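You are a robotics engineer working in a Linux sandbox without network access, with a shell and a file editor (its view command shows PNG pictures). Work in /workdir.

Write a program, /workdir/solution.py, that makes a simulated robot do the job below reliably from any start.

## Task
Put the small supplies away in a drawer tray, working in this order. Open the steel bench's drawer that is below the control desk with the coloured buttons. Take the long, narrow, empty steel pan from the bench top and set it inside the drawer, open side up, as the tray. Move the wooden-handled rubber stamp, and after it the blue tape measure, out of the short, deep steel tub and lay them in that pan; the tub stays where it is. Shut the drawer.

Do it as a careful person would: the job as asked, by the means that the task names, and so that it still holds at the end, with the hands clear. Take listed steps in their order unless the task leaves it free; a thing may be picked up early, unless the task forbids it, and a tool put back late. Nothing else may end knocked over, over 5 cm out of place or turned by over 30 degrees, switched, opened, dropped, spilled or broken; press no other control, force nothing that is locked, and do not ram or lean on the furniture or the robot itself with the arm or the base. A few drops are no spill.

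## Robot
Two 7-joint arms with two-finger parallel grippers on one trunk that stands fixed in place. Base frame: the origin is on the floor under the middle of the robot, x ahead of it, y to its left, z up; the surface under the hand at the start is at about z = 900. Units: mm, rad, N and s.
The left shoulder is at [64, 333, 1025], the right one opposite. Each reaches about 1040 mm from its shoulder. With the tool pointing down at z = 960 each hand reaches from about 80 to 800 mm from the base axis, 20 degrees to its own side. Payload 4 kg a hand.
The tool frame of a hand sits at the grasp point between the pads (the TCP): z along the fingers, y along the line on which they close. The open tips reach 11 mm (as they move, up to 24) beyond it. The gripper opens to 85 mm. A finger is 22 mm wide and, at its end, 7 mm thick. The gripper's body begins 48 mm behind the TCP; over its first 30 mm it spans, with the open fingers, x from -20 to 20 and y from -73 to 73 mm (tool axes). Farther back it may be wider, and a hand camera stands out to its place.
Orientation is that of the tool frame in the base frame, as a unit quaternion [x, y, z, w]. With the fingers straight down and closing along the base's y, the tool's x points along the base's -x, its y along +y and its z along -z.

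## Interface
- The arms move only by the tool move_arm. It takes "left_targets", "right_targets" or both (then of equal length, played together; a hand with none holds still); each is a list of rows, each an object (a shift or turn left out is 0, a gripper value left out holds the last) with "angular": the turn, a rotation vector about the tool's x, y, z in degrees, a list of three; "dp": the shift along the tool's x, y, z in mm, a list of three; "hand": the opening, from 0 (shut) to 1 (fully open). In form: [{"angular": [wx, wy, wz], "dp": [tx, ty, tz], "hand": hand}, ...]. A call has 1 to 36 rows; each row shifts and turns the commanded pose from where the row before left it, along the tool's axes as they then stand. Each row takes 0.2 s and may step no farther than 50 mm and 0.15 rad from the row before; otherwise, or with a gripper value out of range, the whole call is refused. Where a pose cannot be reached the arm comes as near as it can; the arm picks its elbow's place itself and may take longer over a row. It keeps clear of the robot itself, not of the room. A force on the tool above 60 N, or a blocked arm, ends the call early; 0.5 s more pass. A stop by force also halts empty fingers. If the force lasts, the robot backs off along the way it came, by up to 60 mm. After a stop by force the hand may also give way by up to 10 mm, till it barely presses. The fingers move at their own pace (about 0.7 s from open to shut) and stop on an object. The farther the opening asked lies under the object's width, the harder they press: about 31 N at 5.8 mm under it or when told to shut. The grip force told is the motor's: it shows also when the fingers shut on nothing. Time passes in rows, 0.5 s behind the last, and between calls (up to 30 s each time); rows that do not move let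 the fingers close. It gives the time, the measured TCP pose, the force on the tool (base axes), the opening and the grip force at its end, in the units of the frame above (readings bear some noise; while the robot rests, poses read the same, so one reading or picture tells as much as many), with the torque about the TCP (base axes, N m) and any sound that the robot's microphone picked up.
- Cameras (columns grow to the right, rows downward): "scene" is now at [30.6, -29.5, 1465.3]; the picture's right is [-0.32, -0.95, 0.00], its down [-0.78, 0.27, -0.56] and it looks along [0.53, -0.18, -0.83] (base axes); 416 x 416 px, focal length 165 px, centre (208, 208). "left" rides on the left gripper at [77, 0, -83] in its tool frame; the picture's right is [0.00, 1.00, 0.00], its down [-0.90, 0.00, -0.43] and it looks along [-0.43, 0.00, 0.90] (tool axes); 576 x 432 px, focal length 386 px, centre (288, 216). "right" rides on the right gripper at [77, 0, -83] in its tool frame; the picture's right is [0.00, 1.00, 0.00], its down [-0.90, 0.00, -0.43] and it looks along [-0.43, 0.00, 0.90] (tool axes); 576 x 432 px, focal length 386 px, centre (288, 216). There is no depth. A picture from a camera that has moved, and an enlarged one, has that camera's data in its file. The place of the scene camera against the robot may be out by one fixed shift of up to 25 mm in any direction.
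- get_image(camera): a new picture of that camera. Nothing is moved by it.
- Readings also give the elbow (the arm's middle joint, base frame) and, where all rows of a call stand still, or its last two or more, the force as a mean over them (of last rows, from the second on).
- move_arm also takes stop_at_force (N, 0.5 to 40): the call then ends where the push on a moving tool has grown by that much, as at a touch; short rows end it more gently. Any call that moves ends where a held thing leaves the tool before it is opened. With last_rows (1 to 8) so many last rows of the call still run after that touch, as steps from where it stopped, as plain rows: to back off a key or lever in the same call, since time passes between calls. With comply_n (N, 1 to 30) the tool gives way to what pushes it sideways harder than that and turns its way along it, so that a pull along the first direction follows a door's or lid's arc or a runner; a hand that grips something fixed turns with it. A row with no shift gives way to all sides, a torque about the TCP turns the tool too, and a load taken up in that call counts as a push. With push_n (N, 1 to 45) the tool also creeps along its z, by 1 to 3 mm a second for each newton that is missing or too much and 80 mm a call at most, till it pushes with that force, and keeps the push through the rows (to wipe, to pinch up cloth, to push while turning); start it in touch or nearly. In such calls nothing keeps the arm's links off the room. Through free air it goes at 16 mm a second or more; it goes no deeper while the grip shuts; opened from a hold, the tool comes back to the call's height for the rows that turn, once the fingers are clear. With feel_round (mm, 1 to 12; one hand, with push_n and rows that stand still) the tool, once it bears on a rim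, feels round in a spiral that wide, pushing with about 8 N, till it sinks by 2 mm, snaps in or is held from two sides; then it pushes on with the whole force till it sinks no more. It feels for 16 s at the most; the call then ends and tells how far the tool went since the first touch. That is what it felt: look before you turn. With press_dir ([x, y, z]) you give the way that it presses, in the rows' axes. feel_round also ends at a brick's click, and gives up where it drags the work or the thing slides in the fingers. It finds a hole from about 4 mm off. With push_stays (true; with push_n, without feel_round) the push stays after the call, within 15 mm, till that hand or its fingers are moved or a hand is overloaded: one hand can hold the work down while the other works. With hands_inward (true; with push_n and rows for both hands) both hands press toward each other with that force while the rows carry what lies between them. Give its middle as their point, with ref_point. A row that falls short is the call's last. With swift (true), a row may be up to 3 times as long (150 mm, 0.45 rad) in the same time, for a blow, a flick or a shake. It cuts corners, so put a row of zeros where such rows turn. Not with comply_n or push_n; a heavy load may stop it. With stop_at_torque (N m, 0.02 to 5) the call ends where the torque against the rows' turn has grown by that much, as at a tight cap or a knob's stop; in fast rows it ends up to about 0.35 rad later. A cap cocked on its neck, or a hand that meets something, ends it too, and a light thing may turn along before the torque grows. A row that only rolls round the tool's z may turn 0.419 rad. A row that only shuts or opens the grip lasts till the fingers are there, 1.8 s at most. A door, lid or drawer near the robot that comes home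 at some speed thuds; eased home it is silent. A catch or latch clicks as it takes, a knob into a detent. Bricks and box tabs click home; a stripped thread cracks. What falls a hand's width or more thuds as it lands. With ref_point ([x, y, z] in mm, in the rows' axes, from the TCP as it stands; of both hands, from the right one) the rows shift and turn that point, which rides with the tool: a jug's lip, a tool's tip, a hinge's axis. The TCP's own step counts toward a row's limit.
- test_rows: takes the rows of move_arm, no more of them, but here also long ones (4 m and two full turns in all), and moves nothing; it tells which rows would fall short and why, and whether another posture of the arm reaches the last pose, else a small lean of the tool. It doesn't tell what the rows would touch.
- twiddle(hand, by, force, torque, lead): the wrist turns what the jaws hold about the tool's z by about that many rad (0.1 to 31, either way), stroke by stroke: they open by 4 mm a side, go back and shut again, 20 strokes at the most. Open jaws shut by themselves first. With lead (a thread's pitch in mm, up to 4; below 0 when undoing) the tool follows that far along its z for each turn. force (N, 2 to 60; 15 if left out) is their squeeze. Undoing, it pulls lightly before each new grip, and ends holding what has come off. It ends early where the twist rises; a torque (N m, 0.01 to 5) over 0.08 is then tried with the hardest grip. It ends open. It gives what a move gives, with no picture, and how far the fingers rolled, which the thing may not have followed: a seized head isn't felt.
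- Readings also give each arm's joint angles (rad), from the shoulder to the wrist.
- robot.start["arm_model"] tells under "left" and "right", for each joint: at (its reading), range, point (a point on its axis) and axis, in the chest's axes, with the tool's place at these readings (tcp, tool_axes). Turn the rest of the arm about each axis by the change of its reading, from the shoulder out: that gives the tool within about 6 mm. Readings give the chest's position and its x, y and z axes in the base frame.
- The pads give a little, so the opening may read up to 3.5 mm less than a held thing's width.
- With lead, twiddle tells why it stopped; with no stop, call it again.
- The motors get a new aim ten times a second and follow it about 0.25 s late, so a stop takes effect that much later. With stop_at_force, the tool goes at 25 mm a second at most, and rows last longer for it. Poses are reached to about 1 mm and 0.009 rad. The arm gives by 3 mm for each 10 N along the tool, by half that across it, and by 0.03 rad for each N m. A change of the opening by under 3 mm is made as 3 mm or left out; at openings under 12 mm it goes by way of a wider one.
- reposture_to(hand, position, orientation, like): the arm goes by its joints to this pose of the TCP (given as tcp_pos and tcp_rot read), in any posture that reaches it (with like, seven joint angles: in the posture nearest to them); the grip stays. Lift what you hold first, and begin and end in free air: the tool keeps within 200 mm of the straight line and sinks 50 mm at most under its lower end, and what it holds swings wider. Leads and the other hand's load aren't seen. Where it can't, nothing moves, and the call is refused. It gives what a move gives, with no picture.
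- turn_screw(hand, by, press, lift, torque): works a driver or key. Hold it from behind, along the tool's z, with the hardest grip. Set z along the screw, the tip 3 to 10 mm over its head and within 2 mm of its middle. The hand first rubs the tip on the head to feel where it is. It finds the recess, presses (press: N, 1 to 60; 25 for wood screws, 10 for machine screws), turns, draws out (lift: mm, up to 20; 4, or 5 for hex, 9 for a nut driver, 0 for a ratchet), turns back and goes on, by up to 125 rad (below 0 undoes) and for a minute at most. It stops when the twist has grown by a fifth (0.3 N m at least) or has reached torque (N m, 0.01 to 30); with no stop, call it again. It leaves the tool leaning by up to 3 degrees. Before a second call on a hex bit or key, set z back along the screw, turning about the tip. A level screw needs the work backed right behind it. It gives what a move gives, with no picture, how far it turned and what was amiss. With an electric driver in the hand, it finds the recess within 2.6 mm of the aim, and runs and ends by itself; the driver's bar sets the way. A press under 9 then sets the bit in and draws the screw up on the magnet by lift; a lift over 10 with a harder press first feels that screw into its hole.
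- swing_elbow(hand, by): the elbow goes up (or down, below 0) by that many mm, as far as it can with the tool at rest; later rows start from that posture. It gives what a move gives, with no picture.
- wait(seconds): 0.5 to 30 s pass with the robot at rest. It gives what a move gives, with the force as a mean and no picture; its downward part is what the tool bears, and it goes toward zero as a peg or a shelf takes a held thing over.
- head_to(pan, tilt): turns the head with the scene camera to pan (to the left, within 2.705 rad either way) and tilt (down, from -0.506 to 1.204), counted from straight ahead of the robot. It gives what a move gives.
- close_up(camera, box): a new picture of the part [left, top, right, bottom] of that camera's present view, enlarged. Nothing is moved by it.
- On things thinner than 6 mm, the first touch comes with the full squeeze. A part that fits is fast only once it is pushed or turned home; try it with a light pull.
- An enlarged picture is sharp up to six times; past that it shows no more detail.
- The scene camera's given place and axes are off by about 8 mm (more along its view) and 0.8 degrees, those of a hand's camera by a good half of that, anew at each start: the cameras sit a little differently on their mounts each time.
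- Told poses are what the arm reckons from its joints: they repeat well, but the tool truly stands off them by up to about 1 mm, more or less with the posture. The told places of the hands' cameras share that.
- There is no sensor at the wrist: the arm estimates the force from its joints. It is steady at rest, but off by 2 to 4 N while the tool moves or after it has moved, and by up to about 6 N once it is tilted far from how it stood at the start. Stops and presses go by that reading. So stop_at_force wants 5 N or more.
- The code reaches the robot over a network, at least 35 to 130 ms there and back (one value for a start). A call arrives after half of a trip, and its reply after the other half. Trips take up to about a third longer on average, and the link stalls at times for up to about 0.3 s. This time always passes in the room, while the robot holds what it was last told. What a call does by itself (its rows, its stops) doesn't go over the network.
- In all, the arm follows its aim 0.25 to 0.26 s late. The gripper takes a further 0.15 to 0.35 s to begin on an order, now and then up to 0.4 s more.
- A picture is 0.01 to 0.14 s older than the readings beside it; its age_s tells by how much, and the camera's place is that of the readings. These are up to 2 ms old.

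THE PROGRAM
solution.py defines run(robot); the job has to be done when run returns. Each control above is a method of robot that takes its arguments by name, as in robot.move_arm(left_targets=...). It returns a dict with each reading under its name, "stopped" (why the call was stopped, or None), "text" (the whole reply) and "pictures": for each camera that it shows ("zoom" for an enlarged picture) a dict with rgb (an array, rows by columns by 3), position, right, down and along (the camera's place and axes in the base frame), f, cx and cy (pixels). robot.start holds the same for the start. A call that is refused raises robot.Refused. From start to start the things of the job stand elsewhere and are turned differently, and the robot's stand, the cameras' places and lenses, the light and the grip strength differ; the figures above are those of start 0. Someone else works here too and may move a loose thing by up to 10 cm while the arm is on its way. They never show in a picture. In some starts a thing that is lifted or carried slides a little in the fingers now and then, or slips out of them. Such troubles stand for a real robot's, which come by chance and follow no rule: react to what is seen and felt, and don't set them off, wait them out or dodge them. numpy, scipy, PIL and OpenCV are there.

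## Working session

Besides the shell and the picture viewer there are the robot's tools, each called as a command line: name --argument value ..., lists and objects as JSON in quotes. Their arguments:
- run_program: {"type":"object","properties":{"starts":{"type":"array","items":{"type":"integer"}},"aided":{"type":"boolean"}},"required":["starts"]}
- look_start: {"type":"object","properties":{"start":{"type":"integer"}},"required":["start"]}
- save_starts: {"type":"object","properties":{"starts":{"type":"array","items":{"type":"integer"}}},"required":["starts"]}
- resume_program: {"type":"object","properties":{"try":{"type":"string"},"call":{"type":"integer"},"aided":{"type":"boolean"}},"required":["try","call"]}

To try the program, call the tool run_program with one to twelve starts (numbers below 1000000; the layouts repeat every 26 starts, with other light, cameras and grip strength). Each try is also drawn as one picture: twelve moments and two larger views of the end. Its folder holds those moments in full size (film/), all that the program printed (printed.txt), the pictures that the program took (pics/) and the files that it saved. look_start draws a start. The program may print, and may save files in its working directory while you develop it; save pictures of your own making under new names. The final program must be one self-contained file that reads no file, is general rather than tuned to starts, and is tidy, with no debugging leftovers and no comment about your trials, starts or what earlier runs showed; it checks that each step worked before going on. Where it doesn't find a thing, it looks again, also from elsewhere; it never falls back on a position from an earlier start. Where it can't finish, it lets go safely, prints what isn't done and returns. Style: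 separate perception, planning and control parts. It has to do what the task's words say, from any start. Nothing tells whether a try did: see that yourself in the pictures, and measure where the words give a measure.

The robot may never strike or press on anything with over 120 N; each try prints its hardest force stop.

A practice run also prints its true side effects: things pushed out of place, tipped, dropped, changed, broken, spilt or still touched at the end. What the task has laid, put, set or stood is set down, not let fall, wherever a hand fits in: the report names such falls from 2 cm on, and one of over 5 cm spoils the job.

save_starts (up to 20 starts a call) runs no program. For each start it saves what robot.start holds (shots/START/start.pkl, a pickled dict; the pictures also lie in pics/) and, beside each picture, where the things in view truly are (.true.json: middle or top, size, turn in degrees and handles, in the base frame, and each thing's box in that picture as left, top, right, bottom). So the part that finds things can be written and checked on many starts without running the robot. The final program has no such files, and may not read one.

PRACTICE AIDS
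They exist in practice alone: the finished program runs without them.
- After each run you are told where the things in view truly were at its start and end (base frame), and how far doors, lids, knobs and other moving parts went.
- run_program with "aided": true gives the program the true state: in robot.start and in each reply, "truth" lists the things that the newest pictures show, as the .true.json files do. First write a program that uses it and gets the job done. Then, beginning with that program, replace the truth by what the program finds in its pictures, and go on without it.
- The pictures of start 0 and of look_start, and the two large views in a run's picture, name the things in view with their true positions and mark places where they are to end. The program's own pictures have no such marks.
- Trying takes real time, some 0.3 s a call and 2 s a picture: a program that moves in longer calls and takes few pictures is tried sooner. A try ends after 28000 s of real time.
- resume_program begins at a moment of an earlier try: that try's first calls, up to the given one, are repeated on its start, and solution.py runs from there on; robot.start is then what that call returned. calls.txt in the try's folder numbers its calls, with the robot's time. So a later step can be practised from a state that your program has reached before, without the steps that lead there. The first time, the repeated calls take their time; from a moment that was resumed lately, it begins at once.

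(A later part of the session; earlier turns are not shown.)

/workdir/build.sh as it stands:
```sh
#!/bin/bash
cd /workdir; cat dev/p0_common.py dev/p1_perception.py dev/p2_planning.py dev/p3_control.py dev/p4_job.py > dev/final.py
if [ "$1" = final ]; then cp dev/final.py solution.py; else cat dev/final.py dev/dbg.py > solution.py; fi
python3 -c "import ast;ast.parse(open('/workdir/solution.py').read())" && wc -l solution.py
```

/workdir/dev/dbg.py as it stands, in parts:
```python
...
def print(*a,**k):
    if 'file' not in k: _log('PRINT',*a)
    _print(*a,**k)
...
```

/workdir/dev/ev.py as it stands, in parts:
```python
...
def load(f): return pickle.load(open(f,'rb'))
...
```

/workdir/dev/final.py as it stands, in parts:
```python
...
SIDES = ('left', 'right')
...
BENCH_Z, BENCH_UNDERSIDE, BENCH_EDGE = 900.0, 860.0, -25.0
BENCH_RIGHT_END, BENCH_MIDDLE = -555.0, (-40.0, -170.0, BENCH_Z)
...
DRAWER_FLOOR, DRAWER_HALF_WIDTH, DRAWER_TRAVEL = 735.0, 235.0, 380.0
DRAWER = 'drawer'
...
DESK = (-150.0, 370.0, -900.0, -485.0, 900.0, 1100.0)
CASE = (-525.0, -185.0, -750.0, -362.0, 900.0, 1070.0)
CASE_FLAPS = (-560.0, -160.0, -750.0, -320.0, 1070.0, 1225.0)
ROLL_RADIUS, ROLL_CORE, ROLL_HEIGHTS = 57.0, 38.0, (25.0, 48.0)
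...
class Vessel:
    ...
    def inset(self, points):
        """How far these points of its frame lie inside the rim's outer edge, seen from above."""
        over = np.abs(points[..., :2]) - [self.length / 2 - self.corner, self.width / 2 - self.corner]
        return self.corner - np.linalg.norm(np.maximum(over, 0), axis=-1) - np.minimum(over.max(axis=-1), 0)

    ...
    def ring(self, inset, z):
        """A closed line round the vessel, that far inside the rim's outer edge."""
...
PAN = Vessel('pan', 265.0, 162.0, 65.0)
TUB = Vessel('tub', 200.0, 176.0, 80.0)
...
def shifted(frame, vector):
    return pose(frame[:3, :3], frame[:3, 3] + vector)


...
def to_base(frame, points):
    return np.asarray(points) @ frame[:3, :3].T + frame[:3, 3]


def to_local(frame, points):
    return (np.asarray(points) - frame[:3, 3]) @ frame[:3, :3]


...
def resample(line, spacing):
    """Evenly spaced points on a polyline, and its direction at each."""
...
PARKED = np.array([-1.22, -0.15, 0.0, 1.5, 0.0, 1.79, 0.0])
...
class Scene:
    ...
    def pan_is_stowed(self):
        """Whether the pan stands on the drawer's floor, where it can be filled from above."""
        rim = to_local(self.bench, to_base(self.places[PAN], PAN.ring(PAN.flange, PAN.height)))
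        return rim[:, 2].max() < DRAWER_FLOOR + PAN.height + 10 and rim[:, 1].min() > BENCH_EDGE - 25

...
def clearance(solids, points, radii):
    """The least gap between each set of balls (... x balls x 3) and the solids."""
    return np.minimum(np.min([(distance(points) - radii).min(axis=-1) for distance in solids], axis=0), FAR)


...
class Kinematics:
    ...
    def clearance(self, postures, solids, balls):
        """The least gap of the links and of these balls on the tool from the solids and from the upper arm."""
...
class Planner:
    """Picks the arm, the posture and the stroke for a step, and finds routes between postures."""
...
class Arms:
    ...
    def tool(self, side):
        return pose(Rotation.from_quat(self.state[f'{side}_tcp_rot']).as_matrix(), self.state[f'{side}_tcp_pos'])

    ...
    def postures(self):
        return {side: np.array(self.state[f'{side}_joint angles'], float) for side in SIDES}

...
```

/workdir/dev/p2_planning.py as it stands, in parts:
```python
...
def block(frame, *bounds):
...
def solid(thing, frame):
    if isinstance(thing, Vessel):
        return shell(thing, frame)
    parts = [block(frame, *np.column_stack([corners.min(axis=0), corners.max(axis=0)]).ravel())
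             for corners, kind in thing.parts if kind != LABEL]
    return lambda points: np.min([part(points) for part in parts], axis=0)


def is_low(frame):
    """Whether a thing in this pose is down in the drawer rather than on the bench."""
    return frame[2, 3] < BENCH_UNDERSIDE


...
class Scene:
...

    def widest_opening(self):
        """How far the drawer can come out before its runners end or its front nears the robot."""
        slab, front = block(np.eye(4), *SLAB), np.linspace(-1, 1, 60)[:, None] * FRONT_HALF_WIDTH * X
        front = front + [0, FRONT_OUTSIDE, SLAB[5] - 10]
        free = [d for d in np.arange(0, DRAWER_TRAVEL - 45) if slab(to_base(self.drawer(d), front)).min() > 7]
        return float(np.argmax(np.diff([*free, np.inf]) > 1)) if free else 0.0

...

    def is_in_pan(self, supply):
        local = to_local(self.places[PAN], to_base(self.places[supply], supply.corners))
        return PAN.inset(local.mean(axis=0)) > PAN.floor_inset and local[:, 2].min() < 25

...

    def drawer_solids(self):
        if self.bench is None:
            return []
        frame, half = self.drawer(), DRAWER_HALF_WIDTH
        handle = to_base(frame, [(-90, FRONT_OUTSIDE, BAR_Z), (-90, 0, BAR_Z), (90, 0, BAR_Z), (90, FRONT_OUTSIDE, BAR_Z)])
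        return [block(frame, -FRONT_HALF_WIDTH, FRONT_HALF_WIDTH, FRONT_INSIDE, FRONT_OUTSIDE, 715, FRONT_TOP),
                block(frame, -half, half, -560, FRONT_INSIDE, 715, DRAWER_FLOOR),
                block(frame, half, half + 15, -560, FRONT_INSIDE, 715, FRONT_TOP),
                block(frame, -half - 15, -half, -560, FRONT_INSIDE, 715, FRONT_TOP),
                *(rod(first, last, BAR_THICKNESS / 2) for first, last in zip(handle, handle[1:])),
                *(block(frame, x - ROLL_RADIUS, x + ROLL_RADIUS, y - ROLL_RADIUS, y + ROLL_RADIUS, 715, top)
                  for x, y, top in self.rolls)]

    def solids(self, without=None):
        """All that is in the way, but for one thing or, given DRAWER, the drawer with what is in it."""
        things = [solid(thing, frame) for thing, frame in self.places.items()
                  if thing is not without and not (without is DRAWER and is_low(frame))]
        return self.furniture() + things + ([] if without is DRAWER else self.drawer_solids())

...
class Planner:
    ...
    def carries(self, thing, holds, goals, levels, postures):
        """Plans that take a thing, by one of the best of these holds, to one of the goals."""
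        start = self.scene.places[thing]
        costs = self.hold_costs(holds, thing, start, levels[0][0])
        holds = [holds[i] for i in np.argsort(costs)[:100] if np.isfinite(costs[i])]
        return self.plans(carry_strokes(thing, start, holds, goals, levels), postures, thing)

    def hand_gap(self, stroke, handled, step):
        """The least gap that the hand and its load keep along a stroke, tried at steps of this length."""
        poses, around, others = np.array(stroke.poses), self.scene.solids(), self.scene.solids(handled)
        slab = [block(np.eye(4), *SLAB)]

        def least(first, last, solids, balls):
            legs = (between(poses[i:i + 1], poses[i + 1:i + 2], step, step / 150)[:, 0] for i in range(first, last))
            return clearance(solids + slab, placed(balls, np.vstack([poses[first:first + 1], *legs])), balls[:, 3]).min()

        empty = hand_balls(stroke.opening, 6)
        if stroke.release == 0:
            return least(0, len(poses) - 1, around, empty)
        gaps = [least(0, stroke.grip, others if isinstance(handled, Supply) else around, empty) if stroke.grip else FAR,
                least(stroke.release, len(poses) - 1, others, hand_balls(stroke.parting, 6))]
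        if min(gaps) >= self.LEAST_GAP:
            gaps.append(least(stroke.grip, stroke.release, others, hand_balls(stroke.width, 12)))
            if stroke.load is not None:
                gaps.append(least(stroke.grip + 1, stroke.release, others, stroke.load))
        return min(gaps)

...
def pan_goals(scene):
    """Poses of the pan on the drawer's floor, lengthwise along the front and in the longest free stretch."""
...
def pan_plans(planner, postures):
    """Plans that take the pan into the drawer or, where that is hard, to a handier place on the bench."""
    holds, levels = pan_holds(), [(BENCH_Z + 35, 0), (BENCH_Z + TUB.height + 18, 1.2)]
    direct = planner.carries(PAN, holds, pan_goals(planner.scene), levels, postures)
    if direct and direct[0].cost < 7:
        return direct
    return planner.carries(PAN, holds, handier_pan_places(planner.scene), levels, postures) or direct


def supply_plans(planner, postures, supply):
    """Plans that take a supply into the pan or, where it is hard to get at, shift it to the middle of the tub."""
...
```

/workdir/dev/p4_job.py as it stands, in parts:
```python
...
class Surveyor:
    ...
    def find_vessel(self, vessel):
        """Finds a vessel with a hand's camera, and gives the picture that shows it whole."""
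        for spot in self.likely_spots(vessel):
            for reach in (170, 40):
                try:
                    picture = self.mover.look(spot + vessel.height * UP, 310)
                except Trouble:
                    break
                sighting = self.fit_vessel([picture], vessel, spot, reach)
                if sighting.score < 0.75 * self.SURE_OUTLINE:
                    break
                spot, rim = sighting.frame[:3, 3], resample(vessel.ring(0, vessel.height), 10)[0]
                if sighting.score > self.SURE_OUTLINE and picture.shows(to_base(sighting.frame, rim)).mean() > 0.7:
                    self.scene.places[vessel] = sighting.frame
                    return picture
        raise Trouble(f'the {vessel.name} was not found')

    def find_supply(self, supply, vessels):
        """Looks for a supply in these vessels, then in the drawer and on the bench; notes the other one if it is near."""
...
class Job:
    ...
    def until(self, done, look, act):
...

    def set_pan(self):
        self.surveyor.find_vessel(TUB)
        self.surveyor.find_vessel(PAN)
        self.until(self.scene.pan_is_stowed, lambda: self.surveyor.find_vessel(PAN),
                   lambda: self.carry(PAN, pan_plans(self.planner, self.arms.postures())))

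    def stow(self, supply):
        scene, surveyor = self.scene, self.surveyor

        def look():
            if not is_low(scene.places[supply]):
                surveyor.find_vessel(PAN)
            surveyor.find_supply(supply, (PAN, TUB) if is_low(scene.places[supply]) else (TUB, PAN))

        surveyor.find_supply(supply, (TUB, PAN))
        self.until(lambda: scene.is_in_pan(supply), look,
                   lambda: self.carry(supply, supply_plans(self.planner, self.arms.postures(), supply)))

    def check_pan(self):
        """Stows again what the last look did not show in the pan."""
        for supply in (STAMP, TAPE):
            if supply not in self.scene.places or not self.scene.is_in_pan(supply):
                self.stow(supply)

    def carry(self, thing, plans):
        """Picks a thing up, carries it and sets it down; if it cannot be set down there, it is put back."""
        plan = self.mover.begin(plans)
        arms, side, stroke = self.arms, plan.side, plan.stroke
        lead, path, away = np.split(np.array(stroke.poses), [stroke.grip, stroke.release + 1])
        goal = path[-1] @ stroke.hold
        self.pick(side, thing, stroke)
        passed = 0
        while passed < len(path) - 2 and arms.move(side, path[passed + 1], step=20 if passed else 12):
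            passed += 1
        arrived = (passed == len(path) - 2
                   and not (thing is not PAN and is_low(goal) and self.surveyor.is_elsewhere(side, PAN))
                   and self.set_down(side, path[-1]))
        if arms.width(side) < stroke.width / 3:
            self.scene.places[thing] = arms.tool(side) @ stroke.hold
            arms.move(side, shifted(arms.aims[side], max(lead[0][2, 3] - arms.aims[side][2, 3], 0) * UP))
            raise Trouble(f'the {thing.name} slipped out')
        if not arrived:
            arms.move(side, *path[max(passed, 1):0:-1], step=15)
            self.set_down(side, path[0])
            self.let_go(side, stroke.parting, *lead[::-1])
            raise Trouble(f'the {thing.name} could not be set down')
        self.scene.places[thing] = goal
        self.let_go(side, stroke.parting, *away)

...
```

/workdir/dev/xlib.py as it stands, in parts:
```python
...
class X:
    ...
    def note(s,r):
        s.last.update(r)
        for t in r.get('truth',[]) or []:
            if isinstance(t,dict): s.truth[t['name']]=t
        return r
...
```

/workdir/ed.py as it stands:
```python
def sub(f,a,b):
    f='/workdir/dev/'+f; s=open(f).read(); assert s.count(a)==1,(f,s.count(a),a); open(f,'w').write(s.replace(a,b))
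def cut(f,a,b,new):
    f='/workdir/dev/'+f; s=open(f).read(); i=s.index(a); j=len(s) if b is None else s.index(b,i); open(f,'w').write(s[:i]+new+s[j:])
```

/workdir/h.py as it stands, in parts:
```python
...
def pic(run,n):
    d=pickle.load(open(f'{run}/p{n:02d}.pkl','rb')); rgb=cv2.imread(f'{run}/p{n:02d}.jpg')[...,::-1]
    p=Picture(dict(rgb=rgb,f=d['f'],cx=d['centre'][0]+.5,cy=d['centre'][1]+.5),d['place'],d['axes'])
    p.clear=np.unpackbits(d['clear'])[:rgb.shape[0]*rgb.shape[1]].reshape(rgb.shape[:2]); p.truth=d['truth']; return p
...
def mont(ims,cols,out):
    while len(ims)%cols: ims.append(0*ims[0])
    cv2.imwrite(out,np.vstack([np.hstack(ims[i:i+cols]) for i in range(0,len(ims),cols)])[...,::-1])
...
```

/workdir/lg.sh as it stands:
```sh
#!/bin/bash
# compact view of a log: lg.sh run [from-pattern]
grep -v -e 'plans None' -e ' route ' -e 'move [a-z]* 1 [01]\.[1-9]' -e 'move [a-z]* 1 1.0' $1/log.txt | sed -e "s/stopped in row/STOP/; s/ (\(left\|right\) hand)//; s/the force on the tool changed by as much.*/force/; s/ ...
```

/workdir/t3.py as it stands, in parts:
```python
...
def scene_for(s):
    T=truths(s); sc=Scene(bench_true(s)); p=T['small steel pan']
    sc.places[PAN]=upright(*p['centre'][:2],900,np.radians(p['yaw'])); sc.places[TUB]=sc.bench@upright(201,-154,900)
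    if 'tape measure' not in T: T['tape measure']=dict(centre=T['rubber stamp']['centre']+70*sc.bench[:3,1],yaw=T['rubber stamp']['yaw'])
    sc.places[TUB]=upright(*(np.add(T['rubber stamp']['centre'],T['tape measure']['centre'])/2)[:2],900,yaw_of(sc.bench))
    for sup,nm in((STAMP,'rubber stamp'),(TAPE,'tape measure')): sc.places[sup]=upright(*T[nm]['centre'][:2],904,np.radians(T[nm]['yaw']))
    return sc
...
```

run_program --starts '[32,57,48,38,53]' --aided true

```text
start 32: the program ran to its end; ended at 395 s after 178 calls; force stops 0; side effects: tape measure was dropped, not set down; tape measure was let fall 8 cm into its place; picture: runs/021_start32/film.png
truly, at the start (base frame, mm): stationery drawer middle [740.0, 132.0, 771.0], slid to 0.0 (shut 0.0, open 380.0); small steel pan middle [778.0, 133.0, 932.0], turned -140.0 degrees; rubber stamp middle [597.0, 272.0, 943.0], turned -45.0 degrees; small pan top [778.0, 133.0, 904.0], turned -140.0 degrees; tape measure middle [548.0, 223.0, 937.0], turned -45.0 degrees; scrap tub middle [573.0, 248.0, 940.0], turned -45.0 degrees
truly, at the end (base frame, mm): stationery drawer middle [503.0, -105.0, 771.0], slid to 334.5 (shut 0.0, open 380.0); small steel pan middle [440.0, -60.0, 767.0], turned -45.0 degrees; inside of the stationery drawer top [545.0, -63.0, 735.0], turned -45.0 degrees; rubber stamp middle [402.0, -21.0, 778.0], turned -47.0 degrees; small pan top [440.0, -60.0, 739.0], turned -45.0 degrees; tape measure middle [536.0, 242.0, 920.0], turned -47.0 degrees
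truly, parts that move: stationery drawer slides from 0 (shut) to 380 (open) mm: 0 at the start, 0 to 334.5 on the way, 334.5 at the end; start button slides from 0 (shut) to 5 (open) mm: -0 at the start, -0 to -0 on the way, -0 at the end; stop button slides from 0 (shut) to 5 (open) mm: -0 at the start, -0 to -0 on the way, -0 at the end; reset button slides from 0 (shut) to 5 (open) mm: -0 at the start, -0 to -0 on the way, -0 at the end; jog button slides from 0 (shut) to 5 (open) mm: -0 at the start, -0 to -0 on the way, -0 at the end; speed dial turns from 0 (shut) to 100 (open) degrees: 50 at the start, 50 to 50 on the way, 50 at the end; pitch dial turns from 0 (shut) to 100 (open) degrees: 100 at the start, 100 to 100 on the way, 100 at the end; count zero button slides from 0 (shut) to 5 (open) mm: -0 at the start, -0 to -0 on the way, -0 at the end
Trying again, as the stamp slipped out.
solution.py:1864: RuntimeWarning: invalid value encountered in arccos
  _log('plans',getattr(handled,'name',handled),len(strokes),len(r),p.side,f'cost {p.cost:.2f} ({s.cost:.2f})',_r(p.posture,2),'grip',_r(g[:3,3],0),f'tilt {np.degrees(np.arccos(-g[2,2])):.0f} w {s.width}','end',_r(s.poses[s.release][:3,3],0),f'gap {self.hand_gap(s,handled,12):.1f}',f'{_tm.process_time()-t:.1f}s')
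Trying again, as the tape measure slipped out.
Trying again, as it is out of reach or hemmed in.
Trying again, as it is out of reach or hemmed in.
Trying again, as it is out of reach or hemmed in.
Trying again, as it is out of reach or hemmed in.
Trying again, as it is out of reach or hemmed in.
Stopped, as it is out of reach or hemmed in. Not done: lay the tape measure in the pan, shut the drawer.
wall 752s cpu 107s pics 48

start 57: the program ran to its end; ended at 292 s after 136 calls; force stops 0; side effects: stamp was dropped, not set down; rubber stamp was let fall 8 cm into its place; picture: runs/021_start57/film.png
truly, at the start (base frame, mm): stationery drawer middle [627.0, -245.0, 771.0], slid to 0.0 (shut 0.0, open 380.0); small steel pan middle [687.0, -361.0, 932.0], turned -64.0 degrees; rubber stamp middle [767.0, -102.0, 943.0], turned -135.0 degrees; small pan top [687.0, -361.0, 904.0], turned -64.0 degrees; tape measure middle [718.0, -53.0, 937.0], turned -135.0 degrees; front flap of the packing case middle [469.0, -617.0, 1141.0], turned to 100.0 degrees (shut 0.0, open 125.0); scrap tub middle [742.0, -78.0, 940.0], turned -135.0 degrees
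truly, at the end (base frame, mm): stationery drawer middle [463.0, -81.0, 771.0], slid to 231.7 (shut 0.0, open 380.0); small steel pan middle [490.0, -14.0, 768.0], turned 45.0 degrees; inside of the stationery drawer top [504.0, -122.0, 735.0], turned -135.0 degrees; rubber stamp middle [789.0, -73.0, 920.0], turned -81.0 degrees; small pan top [490.0, -14.0, 739.0], turned 45.0 degrees; tape measure middle [718.0, -53.0, 937.0], turned -135.0 degrees; front flap of the packing case middle [469.0, -617.0, 1141.0], turned to 100.0 degrees (shut 0.0, open 125.0); right flap of the packing case middle [469.0, -854.0, 1137.0], turned to 100.0 degrees (shut 0.0, open 125.0)
truly, parts that move: stationery drawer slides from 0 (shut) to 380 (open) mm: 0 at the start, 0 to 231.7 on the way, 231.7 at the end; front flap of the packing case turns from 0 (shut) to 125 (open) degrees: 100 at the start, 100 to 100 on the way, 100 at the end; left flap of the packing case turns from 0 (shut) to 125 (open) degrees: 100 at the start, 100 to 100 on the way, 100 at the end; right flap of the packing case turns from 0 (shut) to 125 (open) degrees: 100 at the start, 100 to 100 on the way, 100 at the end; reset button slides from 0 (shut) to 5 (open) mm: -0 at the start, -0 to -0 on the way, -0 at the end; jog button slides from 0 (shut) to 5 (open) mm: -0 at the start, -0 to -0 on the way, -0 at the end; stop button slides from 0 (shut) to 5 (open) mm: -0 at the start, -0 to -0 on the way, -0 at the end; count zero button slides from 0 (shut) to 5 (open) mm: -0 at the start, -0 to -0 on the way, -0 at the end
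Trying again, as the stamp slipped out.
Trying again, as it is out of reach or hemmed in.
Trying again, as it is out of reach or hemmed in.
Trying again, as it is out of reach or hemmed in.
Trying again, as it is out of reach or hemmed in.
Trying again, as it is out of reach or hemmed in.
Stopped, as it is out of reach or hemmed in. Not done: lay the stamp in the pan, lay the tape measure in the pan, shut the drawer.
wall 578s cpu 77s pics 35

start 48: the program ran to its end; ended at 346 s after 156 calls; force stops 0; side effects: small pan was dropped, not set down; stamp was dropped, not set down; rubber stamp was let fall 7 cm into its place; picture: runs/021_start48/film.png
truly, at the start (base frame, mm): stationery drawer middle [662.0, -209.0, 771.0], slid to 0.0 (shut 0.0, open 380.0); small steel pan middle [567.0, -225.0, 932.0], turned -48.0 degrees; rubber stamp middle [803.0, -67.0, 943.0], turned -135.0 degrees; small pan top [567.0, -225.0, 904.0], turned -48.0 degrees; tape measure middle [753.0, -17.0, 937.0], turned -135.0 degrees; front flap of the packing case middle [504.0, -582.0, 1141.0], turned to 100.0 degrees (shut 0.0, open 125.0); scrap tub middle [778.0, -42.0, 940.0], turned -135.0 degrees
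truly, at the end (base frame, mm): stationery drawer middle [462.0, -9.0, 771.0], slid to 283.1 (shut 0.0, open 380.0); small steel pan middle [517.0, 24.0, 768.0], turned 62.0 degrees; inside of the stationery drawer top [503.0, -51.0, 735.0], turned -135.0 degrees; rubber stamp middle [825.0, -36.0, 920.0], turned -78.0 degrees; small pan top [517.0, 24.0, 739.0], turned 62.0 degrees; tape measure middle [753.0, -17.0, 937.0], turned -135.0 degrees; front flap of the packing case middle [504.0, -582.0, 1141.0], turned to 100.0 degrees (shut 0.0, open 125.0); right flap of the packing case middle [504.0, -818.0, 1137.0], turned to 100.0 degrees (shut 0.0, open 125.0)
truly, parts that move: stationery drawer slides from 0 (shut) to 380 (open) mm: 0 at the start, 0 to 283.1 on the way, 283.1 at the end; front flap of the packing case turns from 0 (shut) to 125 (open) degrees: 100 at the start, 100 to 100 on the way, 100 at the end; left flap of the packing case turns from 0 (shut) to 125 (open) degrees: 100 at the start, 100 to 100 on the way, 100 at the end; right flap of the packing case turns from 0 (shut) to 125 (open) degrees: 100 at the start, 100 to 100 on the way, 100 at the end; reset button slides from 0 (shut) to 5 (open) mm: -0 at the start, -0 to -0 on the way, -0 at the end; stop button slides from 0 (shut) to 5 (open) mm: -0 at the start, -0 to -0 on the way, -0 at the end; jog button slides from 0 (shut) to 5 (open) mm: -0 at the start, -0 to -0 on the way, -0 at the end; start button slides from 0 (shut) to 5 (open) mm: -0 at the start, -0 to -0 on the way, -0 at the end
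Trying again, as the pan could not be set down.
Trying again, as the stamp slipped out.
Trying again, as it is out of reach or hemmed in.
Trying again, as it is out of reach or hemmed in.
Trying again, as it is out of reach or hemmed in.
Trying again, as it is out of reach or hemmed in.
Trying again, as it is out of reach or hemmed in.
Stopped, as it is out of reach or hemmed in. Not done: lay the stamp in the pan, lay the tape measure in the pan, shut the drawer.
wall 659s cpu 85s pics 38

start 38: the program ran to its end; ended at 417 s after 197 calls; force stops 0; side effects: none; picture: runs/021_start38/film.png
truly, at the start (base frame, mm): stationery drawer middle [697.0, -245.0, 771.0], slid to 0.0 (shut 0.0, open 380.0); small steel pan middle [700.0, -303.0, 932.0], turned 137.0 degrees; rubber stamp middle [838.0, -102.0, 943.0], turned -135.0 degrees; small pan top [700.0, -303.0, 904.0], turned 137.0 degrees; tape measure middle [788.0, -53.0, 937.0], turned -135.0 degrees; front flap of the packing case middle [540.0, -617.0, 1141.0], turned to 100.0 degrees (shut 0.0, open 125.0)
truly, at the end (base frame, mm): stationery drawer middle [697.0, -245.0, 771.0], slid to 0.0 (shut 0.0, open 380.0); small steel pan middle [734.0, -184.0, 767.0], turned -135.0 degrees; rubber stamp middle [770.0, -146.0, 778.0], turned -132.0 degrees; tape measure middle [698.0, -222.0, 772.0], turned -136.0 degrees; front flap of the packing case middle [540.0, -617.0, 1141.0], turned to 100.0 degrees (shut 0.0, open 125.0)
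truly, parts that move: stationery drawer slides from 0 (shut) to 380 (open) mm: 0 at the start, 0 to 328.2 on the way, 0 at the end; front flap of the packing case turns from 0 (shut) to 125 (open) degrees: 100 at the start, 100 to 100 on the way, 100 at the end; right flap of the packing case turns from 0 (shut) to 125 (open) degrees: 100 at the start, 100 to 100 on the way, 100 at the end; left flap of the packing case turns from 0 (shut) to 125 (open) degrees: 100 at the start, 100 to 100 on the way, 100 at the end; emergency stop slides from 0 (shut) to 9 (open) mm: 0 at the start, 0 to 0 on the way, 0 at the end; count zero button slides from 0 (shut) to 5 (open) mm: -0 at the start, -0 to -0 on the way, -0 at the end; jog button slides from 0 (shut) to 5 (open) mm: -0 at the start, -0 to -0 on the way, -0 at the end; reset button slides from 0 (shut) to 5 (open) mm: -0 at the start, -0 to -0 on the way, -0 at the end
Trying again, as the stamp slipped out.
Trying again, as the tape measure slipped out.
wall 759s cpu 67s pics 38

start 53: the program ran to its end; ended at 410 s after 197 calls; force stops 0; side effects: none; picture: runs/021_start53/film.png
truly, at the start (base frame, mm): stationery drawer middle [662.0, -280.0, 771.0], slid to 0.0 (shut 0.0, open 380.0); small steel pan middle [500.0, -340.0, 932.0], turned -122.0 degrees; rubber stamp middle [803.0, -138.0, 943.0], turned -135.0 degrees; small pan top [500.0, -340.0, 904.0], turned -122.0 degrees; tape measure middle [753.0, -88.0, 937.0], turned -135.0 degrees; front flap of the packing case middle [504.0, -652.0, 1141.0], turned to 100.0 degrees (shut 0.0, open 125.0); scrap tub middle [778.0, -113.0, 940.0], turned -135.0 degrees
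truly, at the end (base frame, mm): stationery drawer middle [662.0, -280.0, 771.0], slid to -0.0 (shut 0.0, open 380.0); small steel pan middle [709.0, -213.0, 767.0], turned -135.0 degrees; rubber stamp middle [746.0, -174.0, 778.0], turned -133.0 degrees; tape measure middle [673.0, -252.0, 772.0], turned -135.0 degrees; front flap of the packing case middle [504.0, -652.0, 1141.0], turned to 100.0 degrees (shut 0.0, open 125.0)
truly, parts that move: stationery drawer slides from 0 (shut) to 380 (open) mm: 0 at the start, 0 to 280.3 on the way, -0 at the end; front flap of the packing case turns from 0 (shut) to 125 (open) degrees: 100 at the start, 100 to 100 on the way, 100 at the end; right flap of the packing case turns from 0 (shut) to 125 (open) degrees: 100 at the start, 100 to 100 on the way, 100 at the end; left flap of the packing case turns from 0 (shut) to 125 (open) degrees: 100 at the start, 100 to 100 on the way, 100 at the end; emergency stop slides from 0 (shut) to 9 (open) mm: 0 at the start, 0 to 0 on the way, 0 at the end; stop button slides from 0 (shut) to 5 (open) mm: -0 at the start, -0 to -0 on the way, -0 at the end; reset button slides from 0 (shut) to 5 (open) mm: -0 at the start, -0 to -0 on the way, -0 at the end; start button slides from 0 (shut) to 5 (open) mm: -0 at the start, -0 to -0 on the way, -0 at the end
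Trying again, as the stamp slipped out.
Trying again, as the tape measure slipped out.
wall 778s cpu 64s pics 37
```

```bash
cd /workdir && ./lg.sh runs/021_start48 200 | grep -A46 -m1 'plans pan' | cut -c1-190; ls runs/021_start48/film
```

```text
[  88.7 #45] plans pan 2160 18 right cost 1.39 (0.57) grip [489.0, -137.0, 937.0] tilt 18 w 13.0 end [419.0, -29.0, 772.0] gap 8.2 0.9s
[ 100.8 #51] outline pan [10] score 0.86 [569.0, -223.5, 900.0] err [2.0, 1.5, 0.5] yaw -0.1 tilt 0/0 0.4s
[ 103.6 #52]   move right 2  {sf: 9} tcp [478.1, -124.0, 988.7] F [-0.4, -0.7, 0.8] w 50.3  
[ 103.6 #53] outline pan [11] score 0.88 [568.2, -224.1, 900.0] err [1.2, 0.9, 0.5] yaw -1.1 tilt 0/0 0.4s
[ 106.9 #54]   move right 2  {sf: 9} tcp [489.6, -137.1, 936.1] F [0.4, -1.5, 0.9] w 50.3  
[ 108.7 #55]   move right 1 0.0 tcp [489.0, -136.8, 936.6] F [0.7, -1.5, 3.3] w 13.3 g 31.0  
[ 109.9 #56]   move right 3  tcp [489.3, -137.1, 971.2] F [-0.9, -1.0, -4.6] w 13.3  
[ 112.0 #57]   move right 7  tcp [434.0, -97.6, 970.7] F [2.1, -1.4, -3.3] w 13.3  
[ 114.0 #58]   move right 7  tcp [409.9, -67.3, 971.5] F [0.4, -1.6, -5.9] w 13.3  
[ 116.0 #59]   move right 7  tcp [419.2, -29.5, 971.1] F [-2.0, -1.3, -3.7] w 13.3  
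[ 124.9 #60]   move right 7  {sf: 7} tcp [417.6, -29.0, 771.8] F [-1.1, -1.6, 3.2] w 13.3 STOP 7: force
[ 128.6 #62]   move right 7  tcp [411.8, -39.5, 864.9] F [-1.0, -0.5, 0.3] w 33.1  
[ 134.3 #66] outline pan [12] score 0.81 [583.8, 1.9, 735.0] err [-0.2, -0.1, -0.5] yaw -0.4 tilt 0/0 1.2s
[ 134.3 #66] plans pan 1368 20 right cost 4.49 (1.10) grip [501.0, -80.0, 772.0] tilt 23 w 13.0 end [443.0, -54.0, 772.0] gap 3.2 1.4s
[ 146.8 #72] outline pan [13] score 0.79 [586.4, 0.6, 735.0] err [2.4, -1.4, -0.5] yaw -0.4 tilt 0/0 0.4s
[ 149.6 #73]   move right 2  {sf: 9} tcp [479.4, -81.9, 821.6] F [0.2, -1.0, 1.3] w 50.3  
[ 149.6 #74] outline pan [14] score 0.79 [585.8, 1.5, 735.0] err [1.8, -0.5, -0.5] yaw 0.4 tilt 0/0 0.4s
[ 153.0 #75]   move right 2  {sf: 9} tcp [501.1, -79.6, 771.3] F [0.0, -3.7, 2.0] w 50.3  
[ 154.6 #76]   move right 1 0.0 tcp [501.0, -80.3, 771.6] F [-1.1, -0.9, 0.9] w 13.7 g 31.8  
[ 158.6 #77]   move right 17  tcp [501.5, -80.3, 972.0] F [0.5, -2.7, -5.5] w 14.8  
[ 159.6 #78]   move right 2  tcp [483.2, -71.8, 971.1] F [-0.3, -3.8, -4.3] w 14.8  
[ 160.6 #79]   move right 2  tcp [463.1, -63.5, 971.1] F [2.0, -0.2, -4.7] w 14.8  
[ 161.7 #80]   move right 2  tcp [444.1, -54.5, 971.2] F [1.4, -1.1, -4.3] w 14.8  
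[ 168.9 #81]   move right 7  {sf: 7} tcp [444.4, -55.5, 818.1] F [2.6, -2.9, -1.4] w 16.0 STOP 6: force
[ 170.0 #82]   move right 2  {sf: 12} tcp [444.3, -55.7, 818.1] F [2.7, -3.3, -0.3] w 15.6 STOP 1: force
[ 174.0 #83]   move right 17  tcp [503.1, -73.7, 971.1] F [-1.1, -1.7, -4.3] w 15.2  
[ 175.8 #84]   move right 7  {sf: 7} tcp [502.4, -74.8, 953.5] F [-2.1, -1.5, -3.4] w 15.2 STOP 1: force
[ 177.1 #85]   move right 7  {sf: 12} tcp [502.0, -73.0, 951.1] F [-0.2, 0.5, -1.8] w 15.2 STOP 1: force
[ 181.3 #87]   move right 12  tcp [477.6, -84.4, 862.2] F [-0.1, -2.4, -1.7] w 33.5  
[ 181.3 #87] PRINT Trying again, as the pan could not be set down.
[ 188.2 #91] outline pan [15] score 0.33 [598.3, -31.1, 900.0] err [81.3, -55.1, 164.5] yaw 70.7 tilt 0/0 1.1s
[ 188.2 #91] outline pan [15] score 0.87 [516.4, 23.2, 735.0] err [-0.6, -0.8, -0.5] yaw 0.2 tilt 0/0 1.1s
[ 193.1 #93] outline tub [16] score 0.92 [778.4, -42.6, 900.0] err [0.4, -0.6, 0.0] yaw 0.1 tilt 0/0 0.9s
[ 193.1 #93] find stamp [16] score 0.68 [803.4, -67.6, 942.5] err [0.4, -0.6, -0.5] yaw 0.0 tilt 0/0 0.8s
[ 196.3 #95] find stamp [16, 17] score 0.71 [802.9, -68.1, 942.5] err [-0.1, -1.1, -0.5] yaw 0.6 tilt 0/0 1.6s
[ 196.3 #95] find tape measure [16, 17] score 0.63 [752.9, -16.6, 937.0] err [-0.1, 0.4, 0.0] yaw 0.4 tilt 0/1 1.7s
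[ 196.3 #95] plans stamp 2000 20 right cost 1.76 (1.27) grip [803.0, -68.0, 968.0] tilt 32 w 31.0 end [541.0, 69.0, 803.0] gap 8.6 1.1s
[ 210.2 #101] follow stamp [18] score 0.74 [-0.5, 2.5, 0.0] err [-0.6, 1.4, -0.5] yaw 3.5 tilt 0/0
[ 212.7 #102]   move right 2  {sf: 9} tcp [774.2, -71.8, 1015.1] F [-0.8, -2.7, 0.4] w 47.2  
[ 212.7 #103] follow stamp [19] score 0.74 [-1.0, 2.0, 0.0] err [-1.1, 0.9, -0.5] yaw 2.0 tilt 0/0
[ 215.6 #104]   move right 2  {sf: 9} tcp [803.4, -68.1, 967.7] F [0.3, -3.0, 1.1] w 47.2  
[ 217.6 #105]   move right 1 0.0 tcp [802.8, -68.6, 971.2] F [-1.3, -2.3, 2.4] w 30.4 g 34.3  
[ 219.8 #106]   move right 8  tcp [792.1, -67.6, 1057.7] F [-0.6, -3.7, -1.8] w 30.4  
[ 223.6 #107]   move right 12  {sf: 10} tcp [772.7, -36.7, 1023.0] F [-1.6, -3.9, -0.4] w 30.4  
[ 223.6 #107] DROP stamp
[ 226.4 #109]   move right 5  tcp [772.0, -37.4, 1073.8] F [-0.8, -2.5, -1.5] w 44.9  
[ 228.3 #110]   move right 1 0.0 tcp [772.1, -37.5, 1073.9] F [-0.9, -2.7, -1.4] w 0.0 g 24.4  
00_0s.png
01_17s.png
02_25s.png
03_52s.png
04_75s.png
05_95s.png
06_125s.png
07_150s.png
08_188s.png
09_243s.png
10_291s.png
11_346s.png
```

```bash
cd /workdir && python3 - <<'EOF'
exec(open('h.py').read())
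r='runs/021_start48'
ims=[cv2.resize(pic(r,n).rgb,(400,300),interpolation=cv2.INTER_AREA) for n in (12,14,15)]
ims+=[cv2.resize(cv2.imread(f'{r}/film/{f}.png')[...,::-1],(400,300),interpolation=cv2.INTER_AREA) for f in ('06_125s','07_150s','08_188s')]
mont(ims,3,'v/a.png')
for n in (11,12,13,15):
    p=pic(r,n); t=p.truth['small steel pan']; d=p.truth['stationery drawer']; print(n,t['centre'],t['yaw'],t['tilt'],d['now'],d['handles'])
EOF
```

```text
11 [567.0, -225.0, 932.0] -48.0 0 283.1 [[327.0, 125.0, 790.0]]
12 [584.0, 2.0, 768.0] 45.0 0 283.1 [[327.0, 125.0, 790.0]]
13 [584.0, 2.0, 768.0] 45.0 0 283.1 [[327.0, 125.0, 790.0]]
15 [517.0, 24.0, 768.0] 62.0 0 283.1 [[327.0, 125.0, 790.0]]
```

View /workdir/v/a.png

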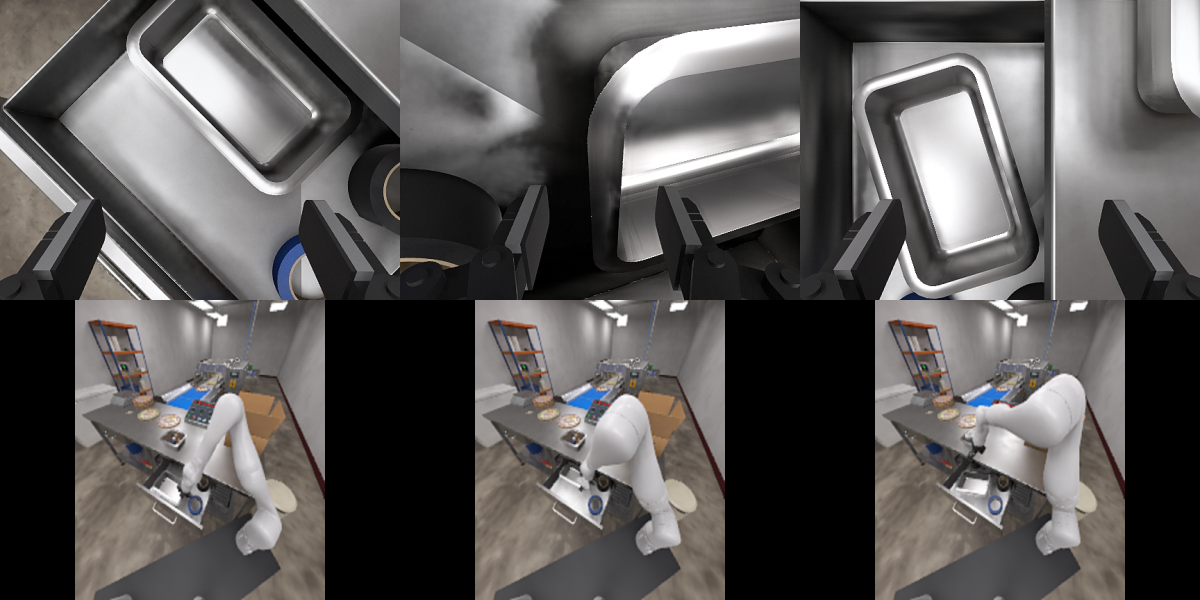

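```bash
cd /workdir && python3 - <<'EOF'
from ed import *
f='p2_planning.py'
sub(f,'''    def widest_opening(self):''','''    def note(self, thing, frame):
        """Notes where a thing is now; what lies in the pan goes along with it."""
        for supply in self.in_pan() if thing is PAN else ():
            self.places[supply] = shifted(self.places[supply], (frame - self.places[PAN])[:3, 3])
        self.places[thing] = frame

    def widest_opening(self):''')
cut(f,"    def is_in_pan(self, supply):","    def drawer_solids(self):",'''    def in_pan(self):
        """The supplies that lie in the pan."""
        corners = {supply: to_local(self.places[PAN], to_base(self.places[supply], supply.corners))
                   for supply in (STAMP, TAPE) if supply in self.places}
        return [supply for supply, local in corners.items()
                if PAN.inset(local.mean(axis=0)) > PAN.floor_inset and -10 < local[:, 2].min() < 25]

    def bench_top(self):
        return block(self.bench, BENCH_RIGHT_END, 2000, -1500, BENCH_EDGE, BENCH_UNDERSIDE, BENCH_Z)

    def furniture(self):
        if self.bench is None:
            return [lambda points: np.minimum(points[..., 2] - 1060, 800 - np.linalg.norm(points[..., :2], axis=-1))]
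        return [self.bench_top(), block(self.bench, *DESK), block(self.bench, *CASE), block(self.bench, *CASE_FLAPS),
                block(self.bench, 330, 2000, -1500, BENCH_EDGE - 20, BENCH_Z, BENCH_Z + 90)]

''')
sub(f,'''        """All that is in the way, but for one thing or, given DRAWER, the drawer with what is in it."""
        things = [solid(thing, frame) for thing, frame in self.places.items()
                  if thing is not without and not (without is DRAWER and is_low(frame))]
''','''        """All that is in the way, but for one thing or the DRAWER, with what lies in it."""
        left_out = [without, *(self.in_pan() if without is PAN else ())]
        things = [solid(thing, frame) for thing, frame in self.places.items()
                  if thing not in left_out and not (without is DRAWER and is_low(frame))]
''')
sub(f,'''                gaps.append(least(stroke.grip + 1, stroke.release, others, stroke.load))
''','''                gaps += [least(stroke.grip, stroke.grip + 1, [self.scene.bench_top()], stroke.load),
                         least(stroke.grip + 1, stroke.release, others, stroke.load)]
''')
sub(f,'''    direct = planner.carries(PAN, holds, pan_goals(planner.scene), levels, postures)
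''','''    if is_low(planner.scene.places[PAN]):
        levels = [(DRAWER_FLOOR + 10, 0), (DRAWER_FLOOR + max(ROLL_HEIGHTS) + 4, 0.8), (BENCH_Z + 35, 2)]
    direct = planner.carries(PAN, holds, pan_goals(planner.scene), levels, postures)
''')
sub(f,'''    if direct and direct[0].cost < 7:
''','''    if direct and (direct[0].cost < 7 or is_low(planner.scene.places[PAN])):
''')
f='p4_job.py'
sub(f,"                    self.scene.places[vessel] = sighting.frame\n","                    self.scene.note(vessel, sighting.frame)\n")
sub(f,"            self.scene.places[thing] = arms.tool(side) @ stroke.hold\n","            self.scene.note(thing, arms.tool(side) @ stroke.hold)\n")
sub(f,"        self.scene.places[thing] = goal\n","        self.scene.note(thing, goal)\n")
cut(f,"    def set_pan(self):","    def carry(self",'''    def set_pan(self):
        self.surveyor.find_vessel(TUB)
        self.surveyor.find_vessel(PAN)
        self.seat_pan()

    def seat_pan(self):
        self.until(self.scene.pan_is_stowed, lambda: self.surveyor.find_vessel(PAN),
                   lambda: self.carry(PAN, pan_plans(self.planner, self.arms.postures())))

    def stow(self, supply):
        scene, surveyor = self.scene, self.surveyor

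        def act():
            self.seat_pan()
            self.carry(supply, supply_plans(self.planner, self.arms.postures(), supply))

        def look():
            if not is_low(scene.places[supply]):
                surveyor.find_vessel(PAN)
            surveyor.find_supply(supply, (PAN, TUB) if is_low(scene.places[supply]) else (TUB, PAN))

        surveyor.find_supply(supply, (TUB, PAN))
        self.until(lambda: supply in scene.in_pan(), look, act)

    def check_pan(self):
        """Stows again what the last look did not show in the pan."""
        for supply in (STAMP, TAPE):
            if supply not in self.scene.in_pan():
                self.stow(supply)

''')
EOF
./build.sh; cat t3.py | head -40; cat t5.py
```

```text
1910 solution.py
import pickle,glob,json,sys,time
exec(open('/workdir/dev/final.py').read())
src=open('/workdir/dev/ev.py').read().split('\n',2)[2]; exec(src)
def scene_for(s):
    T=truths(s); sc=Scene(bench_true(s)); p=T['small steel pan']
    sc.places[PAN]=upright(*p['centre'][:2],900,np.radians(p['yaw'])); sc.places[TUB]=sc.bench@upright(201,-154,900)
    if 'tape measure' not in T: T['tape measure']=dict(centre=T['rubber stamp']['centre']+70*sc.bench[:3,1],yaw=T['rubber stamp']['yaw'])
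    sc.places[TUB]=upright(*(np.add(T['rubber stamp']['centre'],T['tape measure']['centre'])/2)[:2],900,yaw_of(sc.bench))
    for sup,nm in((STAMP,'rubber stamp'),(TAPE,'tape measure')): sc.places[sup]=upright(*T[nm]['centre'][:2],904,np.radians(T[nm]['yaw']))
    return sc
def show(name,pl,strokes,handled,post):
    t=time.time(); r=pl.plans(strokes,post,handled); t=time.time()-t
    if not r: print('  ',name,len(strokes),'NONE',round(t,1)); return None
    p=r[0]; s=p.stroke; g=s.poses[s.grip]; t2=time.time(); ro=pl.route(p.side,post,p.posture,hand_balls(round(s.opening),14))
    print('  ',name,len(strokes),len(r),p.side,f'cost {p.cost:.1f} ({s.cost:.1f}) z {g[2,3]:.0f} tilt {np.degrees(np.arccos(-g[2,2])):.0f} w {s.width} gap {pl.hand_gap(s,handled,12):.1f} {t:.1f}s route',None if ro is None else len(ro),round(time.time()-t2,1)); return p
if __name__=='__main__':
  for s in map(int,sys.argv[1:]):
    st=load(f'/workdir/shots/{s}/start.pkl'); sc=scene_for(s); pl=Planner(st,sc); post={x:PARKED for x in SIDES}; w=sc.widest_opening(); print(s,'widest',w)
    p=show('open',pl,slide_strokes(sc,w),DRAWER,post)
    sc.opening=w if p is None else gap(p.stroke.poses[1],p.stroke.poses[2])[0]; sc.rolls=[(-160,-164,760),(-150,-324,783)]
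    p=show(f'pan {sc.opening:.0f}',pl,carry_strokes(PAN,sc.places[PAN],pl.best_holds(pan_holds(),PAN,35),pan_goals(sc),[(925,0),(998,1.2)]),PAN,post)
    sc.places[PAN]=pan_goals(sc)[0][0]
    for sup in(STAMP,TAPE):
        t=time.time(); a=sc.places[sup]; S=carry_strokes(sup,a,pl.best_holds(supply_holds(sup,a),sup,86),supply_goals(sc,sup,a),[(990,0)])
        p=show(f'{sup.name} {time.time()-t:.1f}s',pl,S,sup,post)
        if p: sc.places[sup]=p.stroke.poses[p.stroke.release]@p.stroke.hold
    show('shut',pl,slide_strokes(sc,0),DRAWER,post)
exec(open('t3.py').read().split("if __name__")[0])
rng=np.random.default_rng(int(sys.argv[1])); bad=0
for s in map(int,sys.argv[3:]):
  for k in range(int(sys.argv[2])):
    sc=scene_for(s); st=load(f'/workdir/shots/{s}/start.pkl'); pl=Planner(st,sc); post={x:PARKED for x in SIDES}
    sc.opening=sc.widest_opening(); sc.rolls=[(-160,-164,760),(-150,-324,783)]; p0=sc.places[PAN]; rim=resample(PAN.ring(0,65),15)[0]
    while True:
        a=rng.uniform(0,6.283); p=shifted(p0,rng.uniform(50,100)*np.array([np.cos(a),np.sin(a),0])); P=to_base(p,rim)
        if clearance(sc.solids(PAN),P,0)>4 and to_local(sc.bench,to_base(p,PAN.ring(26,0)))[:,1].max()<-25: break
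    if s==5 and k==0: p=upright(744,-343,900,np.radians(-64))
    sc.places[PAN]=p; t=time.time(); out=[]
    for i in range(3):
        r=pan_plans(pl,post)
        if not r: out.append('NONE'); break
        q=r[0]; sc.places[PAN]=q.stroke.poses[q.stroke.release]@q.stroke.hold; out.append(f'{q.side[0]}{q.cost:.1f}')
        if sc.pan_is_stowed(): break
    if len(out)>1 or out[0]=='NONE' or time.time()-t>8: print(s,to_local(sc.bench,p[:3,3])[:2].round(),round(np.degrees(yaw_of(p)-yaw_of(sc.bench))%180),out,round(time.time()-t,1),flush=True)
```

```bash
cd /workdir && cat > t14.py <<'EOF'
exec(open('t3.py').read().split("if __name__")[0])
cv2.setNumThreads(1)
rng=np.random.default_rng(int(sys.argv[1]))
for s in map(int,sys.argv[3:]):
  for k in range(int(sys.argv[2])):
    sc=scene_for(s); st=load(f'/workdir/shots/{s}/start.pkl'); pl=Planner(st,sc); post={x:PARKED for x in SIDES}
    sc.opening=sc.widest_opening(); sc.rolls=[(-160,-164,760),(-150,-324,783)]; p0=pan_goals(sc)[0][0]; rim=resample(PAN.ring(0,65),15)[0]; low=resample(PAN.ring(18,40),15)[0]
    while True:
        a=rng.uniform(0,6.283); p=shifted(p0,rng.uniform(40,100)*np.array([np.cos(a),np.sin(a),0])); P=to_base(p,np.vstack([rim,low]))
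        if clearance(sc.drawer_solids(),P,0)>2: break
    sc.places[PAN]=p; t=time.time(); out=[]
    for i in range(3):
        if sc.pan_is_stowed(): break
        r=pan_plans(pl,post)
        if not r: out.append('pan NONE'); break
        q=r[0]; sc.note(PAN,q.stroke.poses[q.stroke.release]@q.stroke.hold); out.append(f'pan {q.side[0]}{q.cost:.1f} lift {(q.stroke.poses[3]-q.stroke.poses[2])[2,3]:.0f}')
    if not out:
      for sup in(STAMP,TAPE):
        r=supply_plans(pl,post,sup)
        if not r: out.append(sup.name+' NONE'); break
        q=r[0]; sc.note(sup,q.stroke.poses[q.stroke.release]@q.stroke.hold); out.append(f'{sup.name[:4]} {q.cost:.1f}{"" if sup in sc.in_pan() else " staged"}')
    x,y,_=to_local(sc.bench,p[:3,3]); print(s,int(sc.opening),f'x {x:.0f} out {y-BENCH_EDGE:.0f}',out,round(time.time()-t,1),flush=True)
EOF
export OMP_NUM_THREADS=1; (python3 t14.py 1 5 5 22 1 6 > /tmp/a.txt 2>&1 &  python3 t14.py 2 5 11 4 15 20 > /tmp/b.txt 2>&1; wait); cat /tmp/a.txt /tmp/b.txt
```

```text
5 229 x 47 out 33 ['pan NONE'] 2.6
5 229 x 26 out 55 ['stam 1.6', 'tape 4.5'] 8.6
5 229 x -21 out 96 ['stam 1.4', 'tape 3.4'] 5.8
5 229 x -29 out 102 ['stam 1.4', 'tape 4.1'] 7.8
5 229 x -25 out 86 ['stam 1.5', 'tape 3.6'] 6.7
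22 280 x 12 out 141 ['stam 1.7', 'tape 4.3'] 6.8
22 280 x 51 out 61 ['stam 1.6', 'tape 4.5'] 6.4
22 280 x 55 out 39 ['pan NONE'] 69.7
22 280 x 67 out 62 ['stam 1.6', 'tape 4.5'] 6.5
22 280 x -16 out 119 ['stam 1.7', 'tape 3.8'] 5.3
1 280 x 52 out 75 ['stam 1.6', 'tape 4.8'] 7.0
1 280 x 24 out 41 ['pan NONE'] 95.5
1 280 x 74 out 65 ['stam 1.7', 'tape 5.0'] 7.8
1 280 x 26 out 139 ['stam 1.5', 'tape 4.7'] 7.8
1 280 x 38 out 41 ['pan NONE'] 93.4
6 334 x 24 out 196 ['stam 0.5', 'tape 2.3'] 8.5
6 334 x 19 out 199 ['stam 0.5', 'tape 2.4'] 7.3
6 334 x 57 out 107 ['stam 0.6', 'tape 2.1'] 7.8
6 334 x -12 out 188 ['stam 0.5', 'tape 2.8'] 8.1
6 334 x 10 out 208 ['stam 0.5', 'tape 2.4'] 7.8
11 334 x 49 out 142 ['stam 2.2', 'tape 6.4'] 4.3
11 334 x -17 out 197 ['stam 2.3', 'tape 6.9'] 4.7
11 334 x 21 out 203 ['stam 2.3', 'tape 6.8'] 4.6
11 334 x 75 out 98 ['stam 2.2', 'tape 6.4'] 3.7
11 334 x 2 out 176 ['stam 2.3', 'tape 6.9'] 4.3
4 330 x 61 out 114 ['stam 1.8', 'tape 5.2'] 6.2
4 330 x 74 out 104 ['stam 1.9', 'tape 5.2'] 6.2
4 330 x 46 out 113 ['stam 1.8', 'tape 5.2'] 6.3
4 330 x 11 out 155 ['stam 1.8', 'tape 5.2'] 6.6
4 330 x 6 out 149 ['stam 1.8', 'tape 5.2'] 6.6
15 330 x 79 out 91 ['stam 2.0', 'tape 6.4'] 6.8
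15 330 x -18 out 198 ['stam 1.7', 'tape 6.6'] 6.7
15 330 x 20 out 186 ['stam 1.7', 'tape 6.6'] 6.2
15 330 x -4 out 183 ['stam 1.7', 'tape 6.6'] 6.2
15 330 x 95 out 135 ['stam 1.7', 'tape 6.0'] 5.7
20 334 x 37 out 134 ['stam 0.8', 'tape 2.8'] 8.1
20 334 x 29 out 140 ['stam 0.8', 'tape 2.8'] 8.4
20 334 x 62 out 141 ['stam 0.8', 'tape 2.5'] 6.4
20 334 x 74 out 132 ['stam 0.8', 'tape 2.3'] 6.2
20 334 x -29 out 163 ['stam 0.8', 'tape 4.5'] 5.8
```

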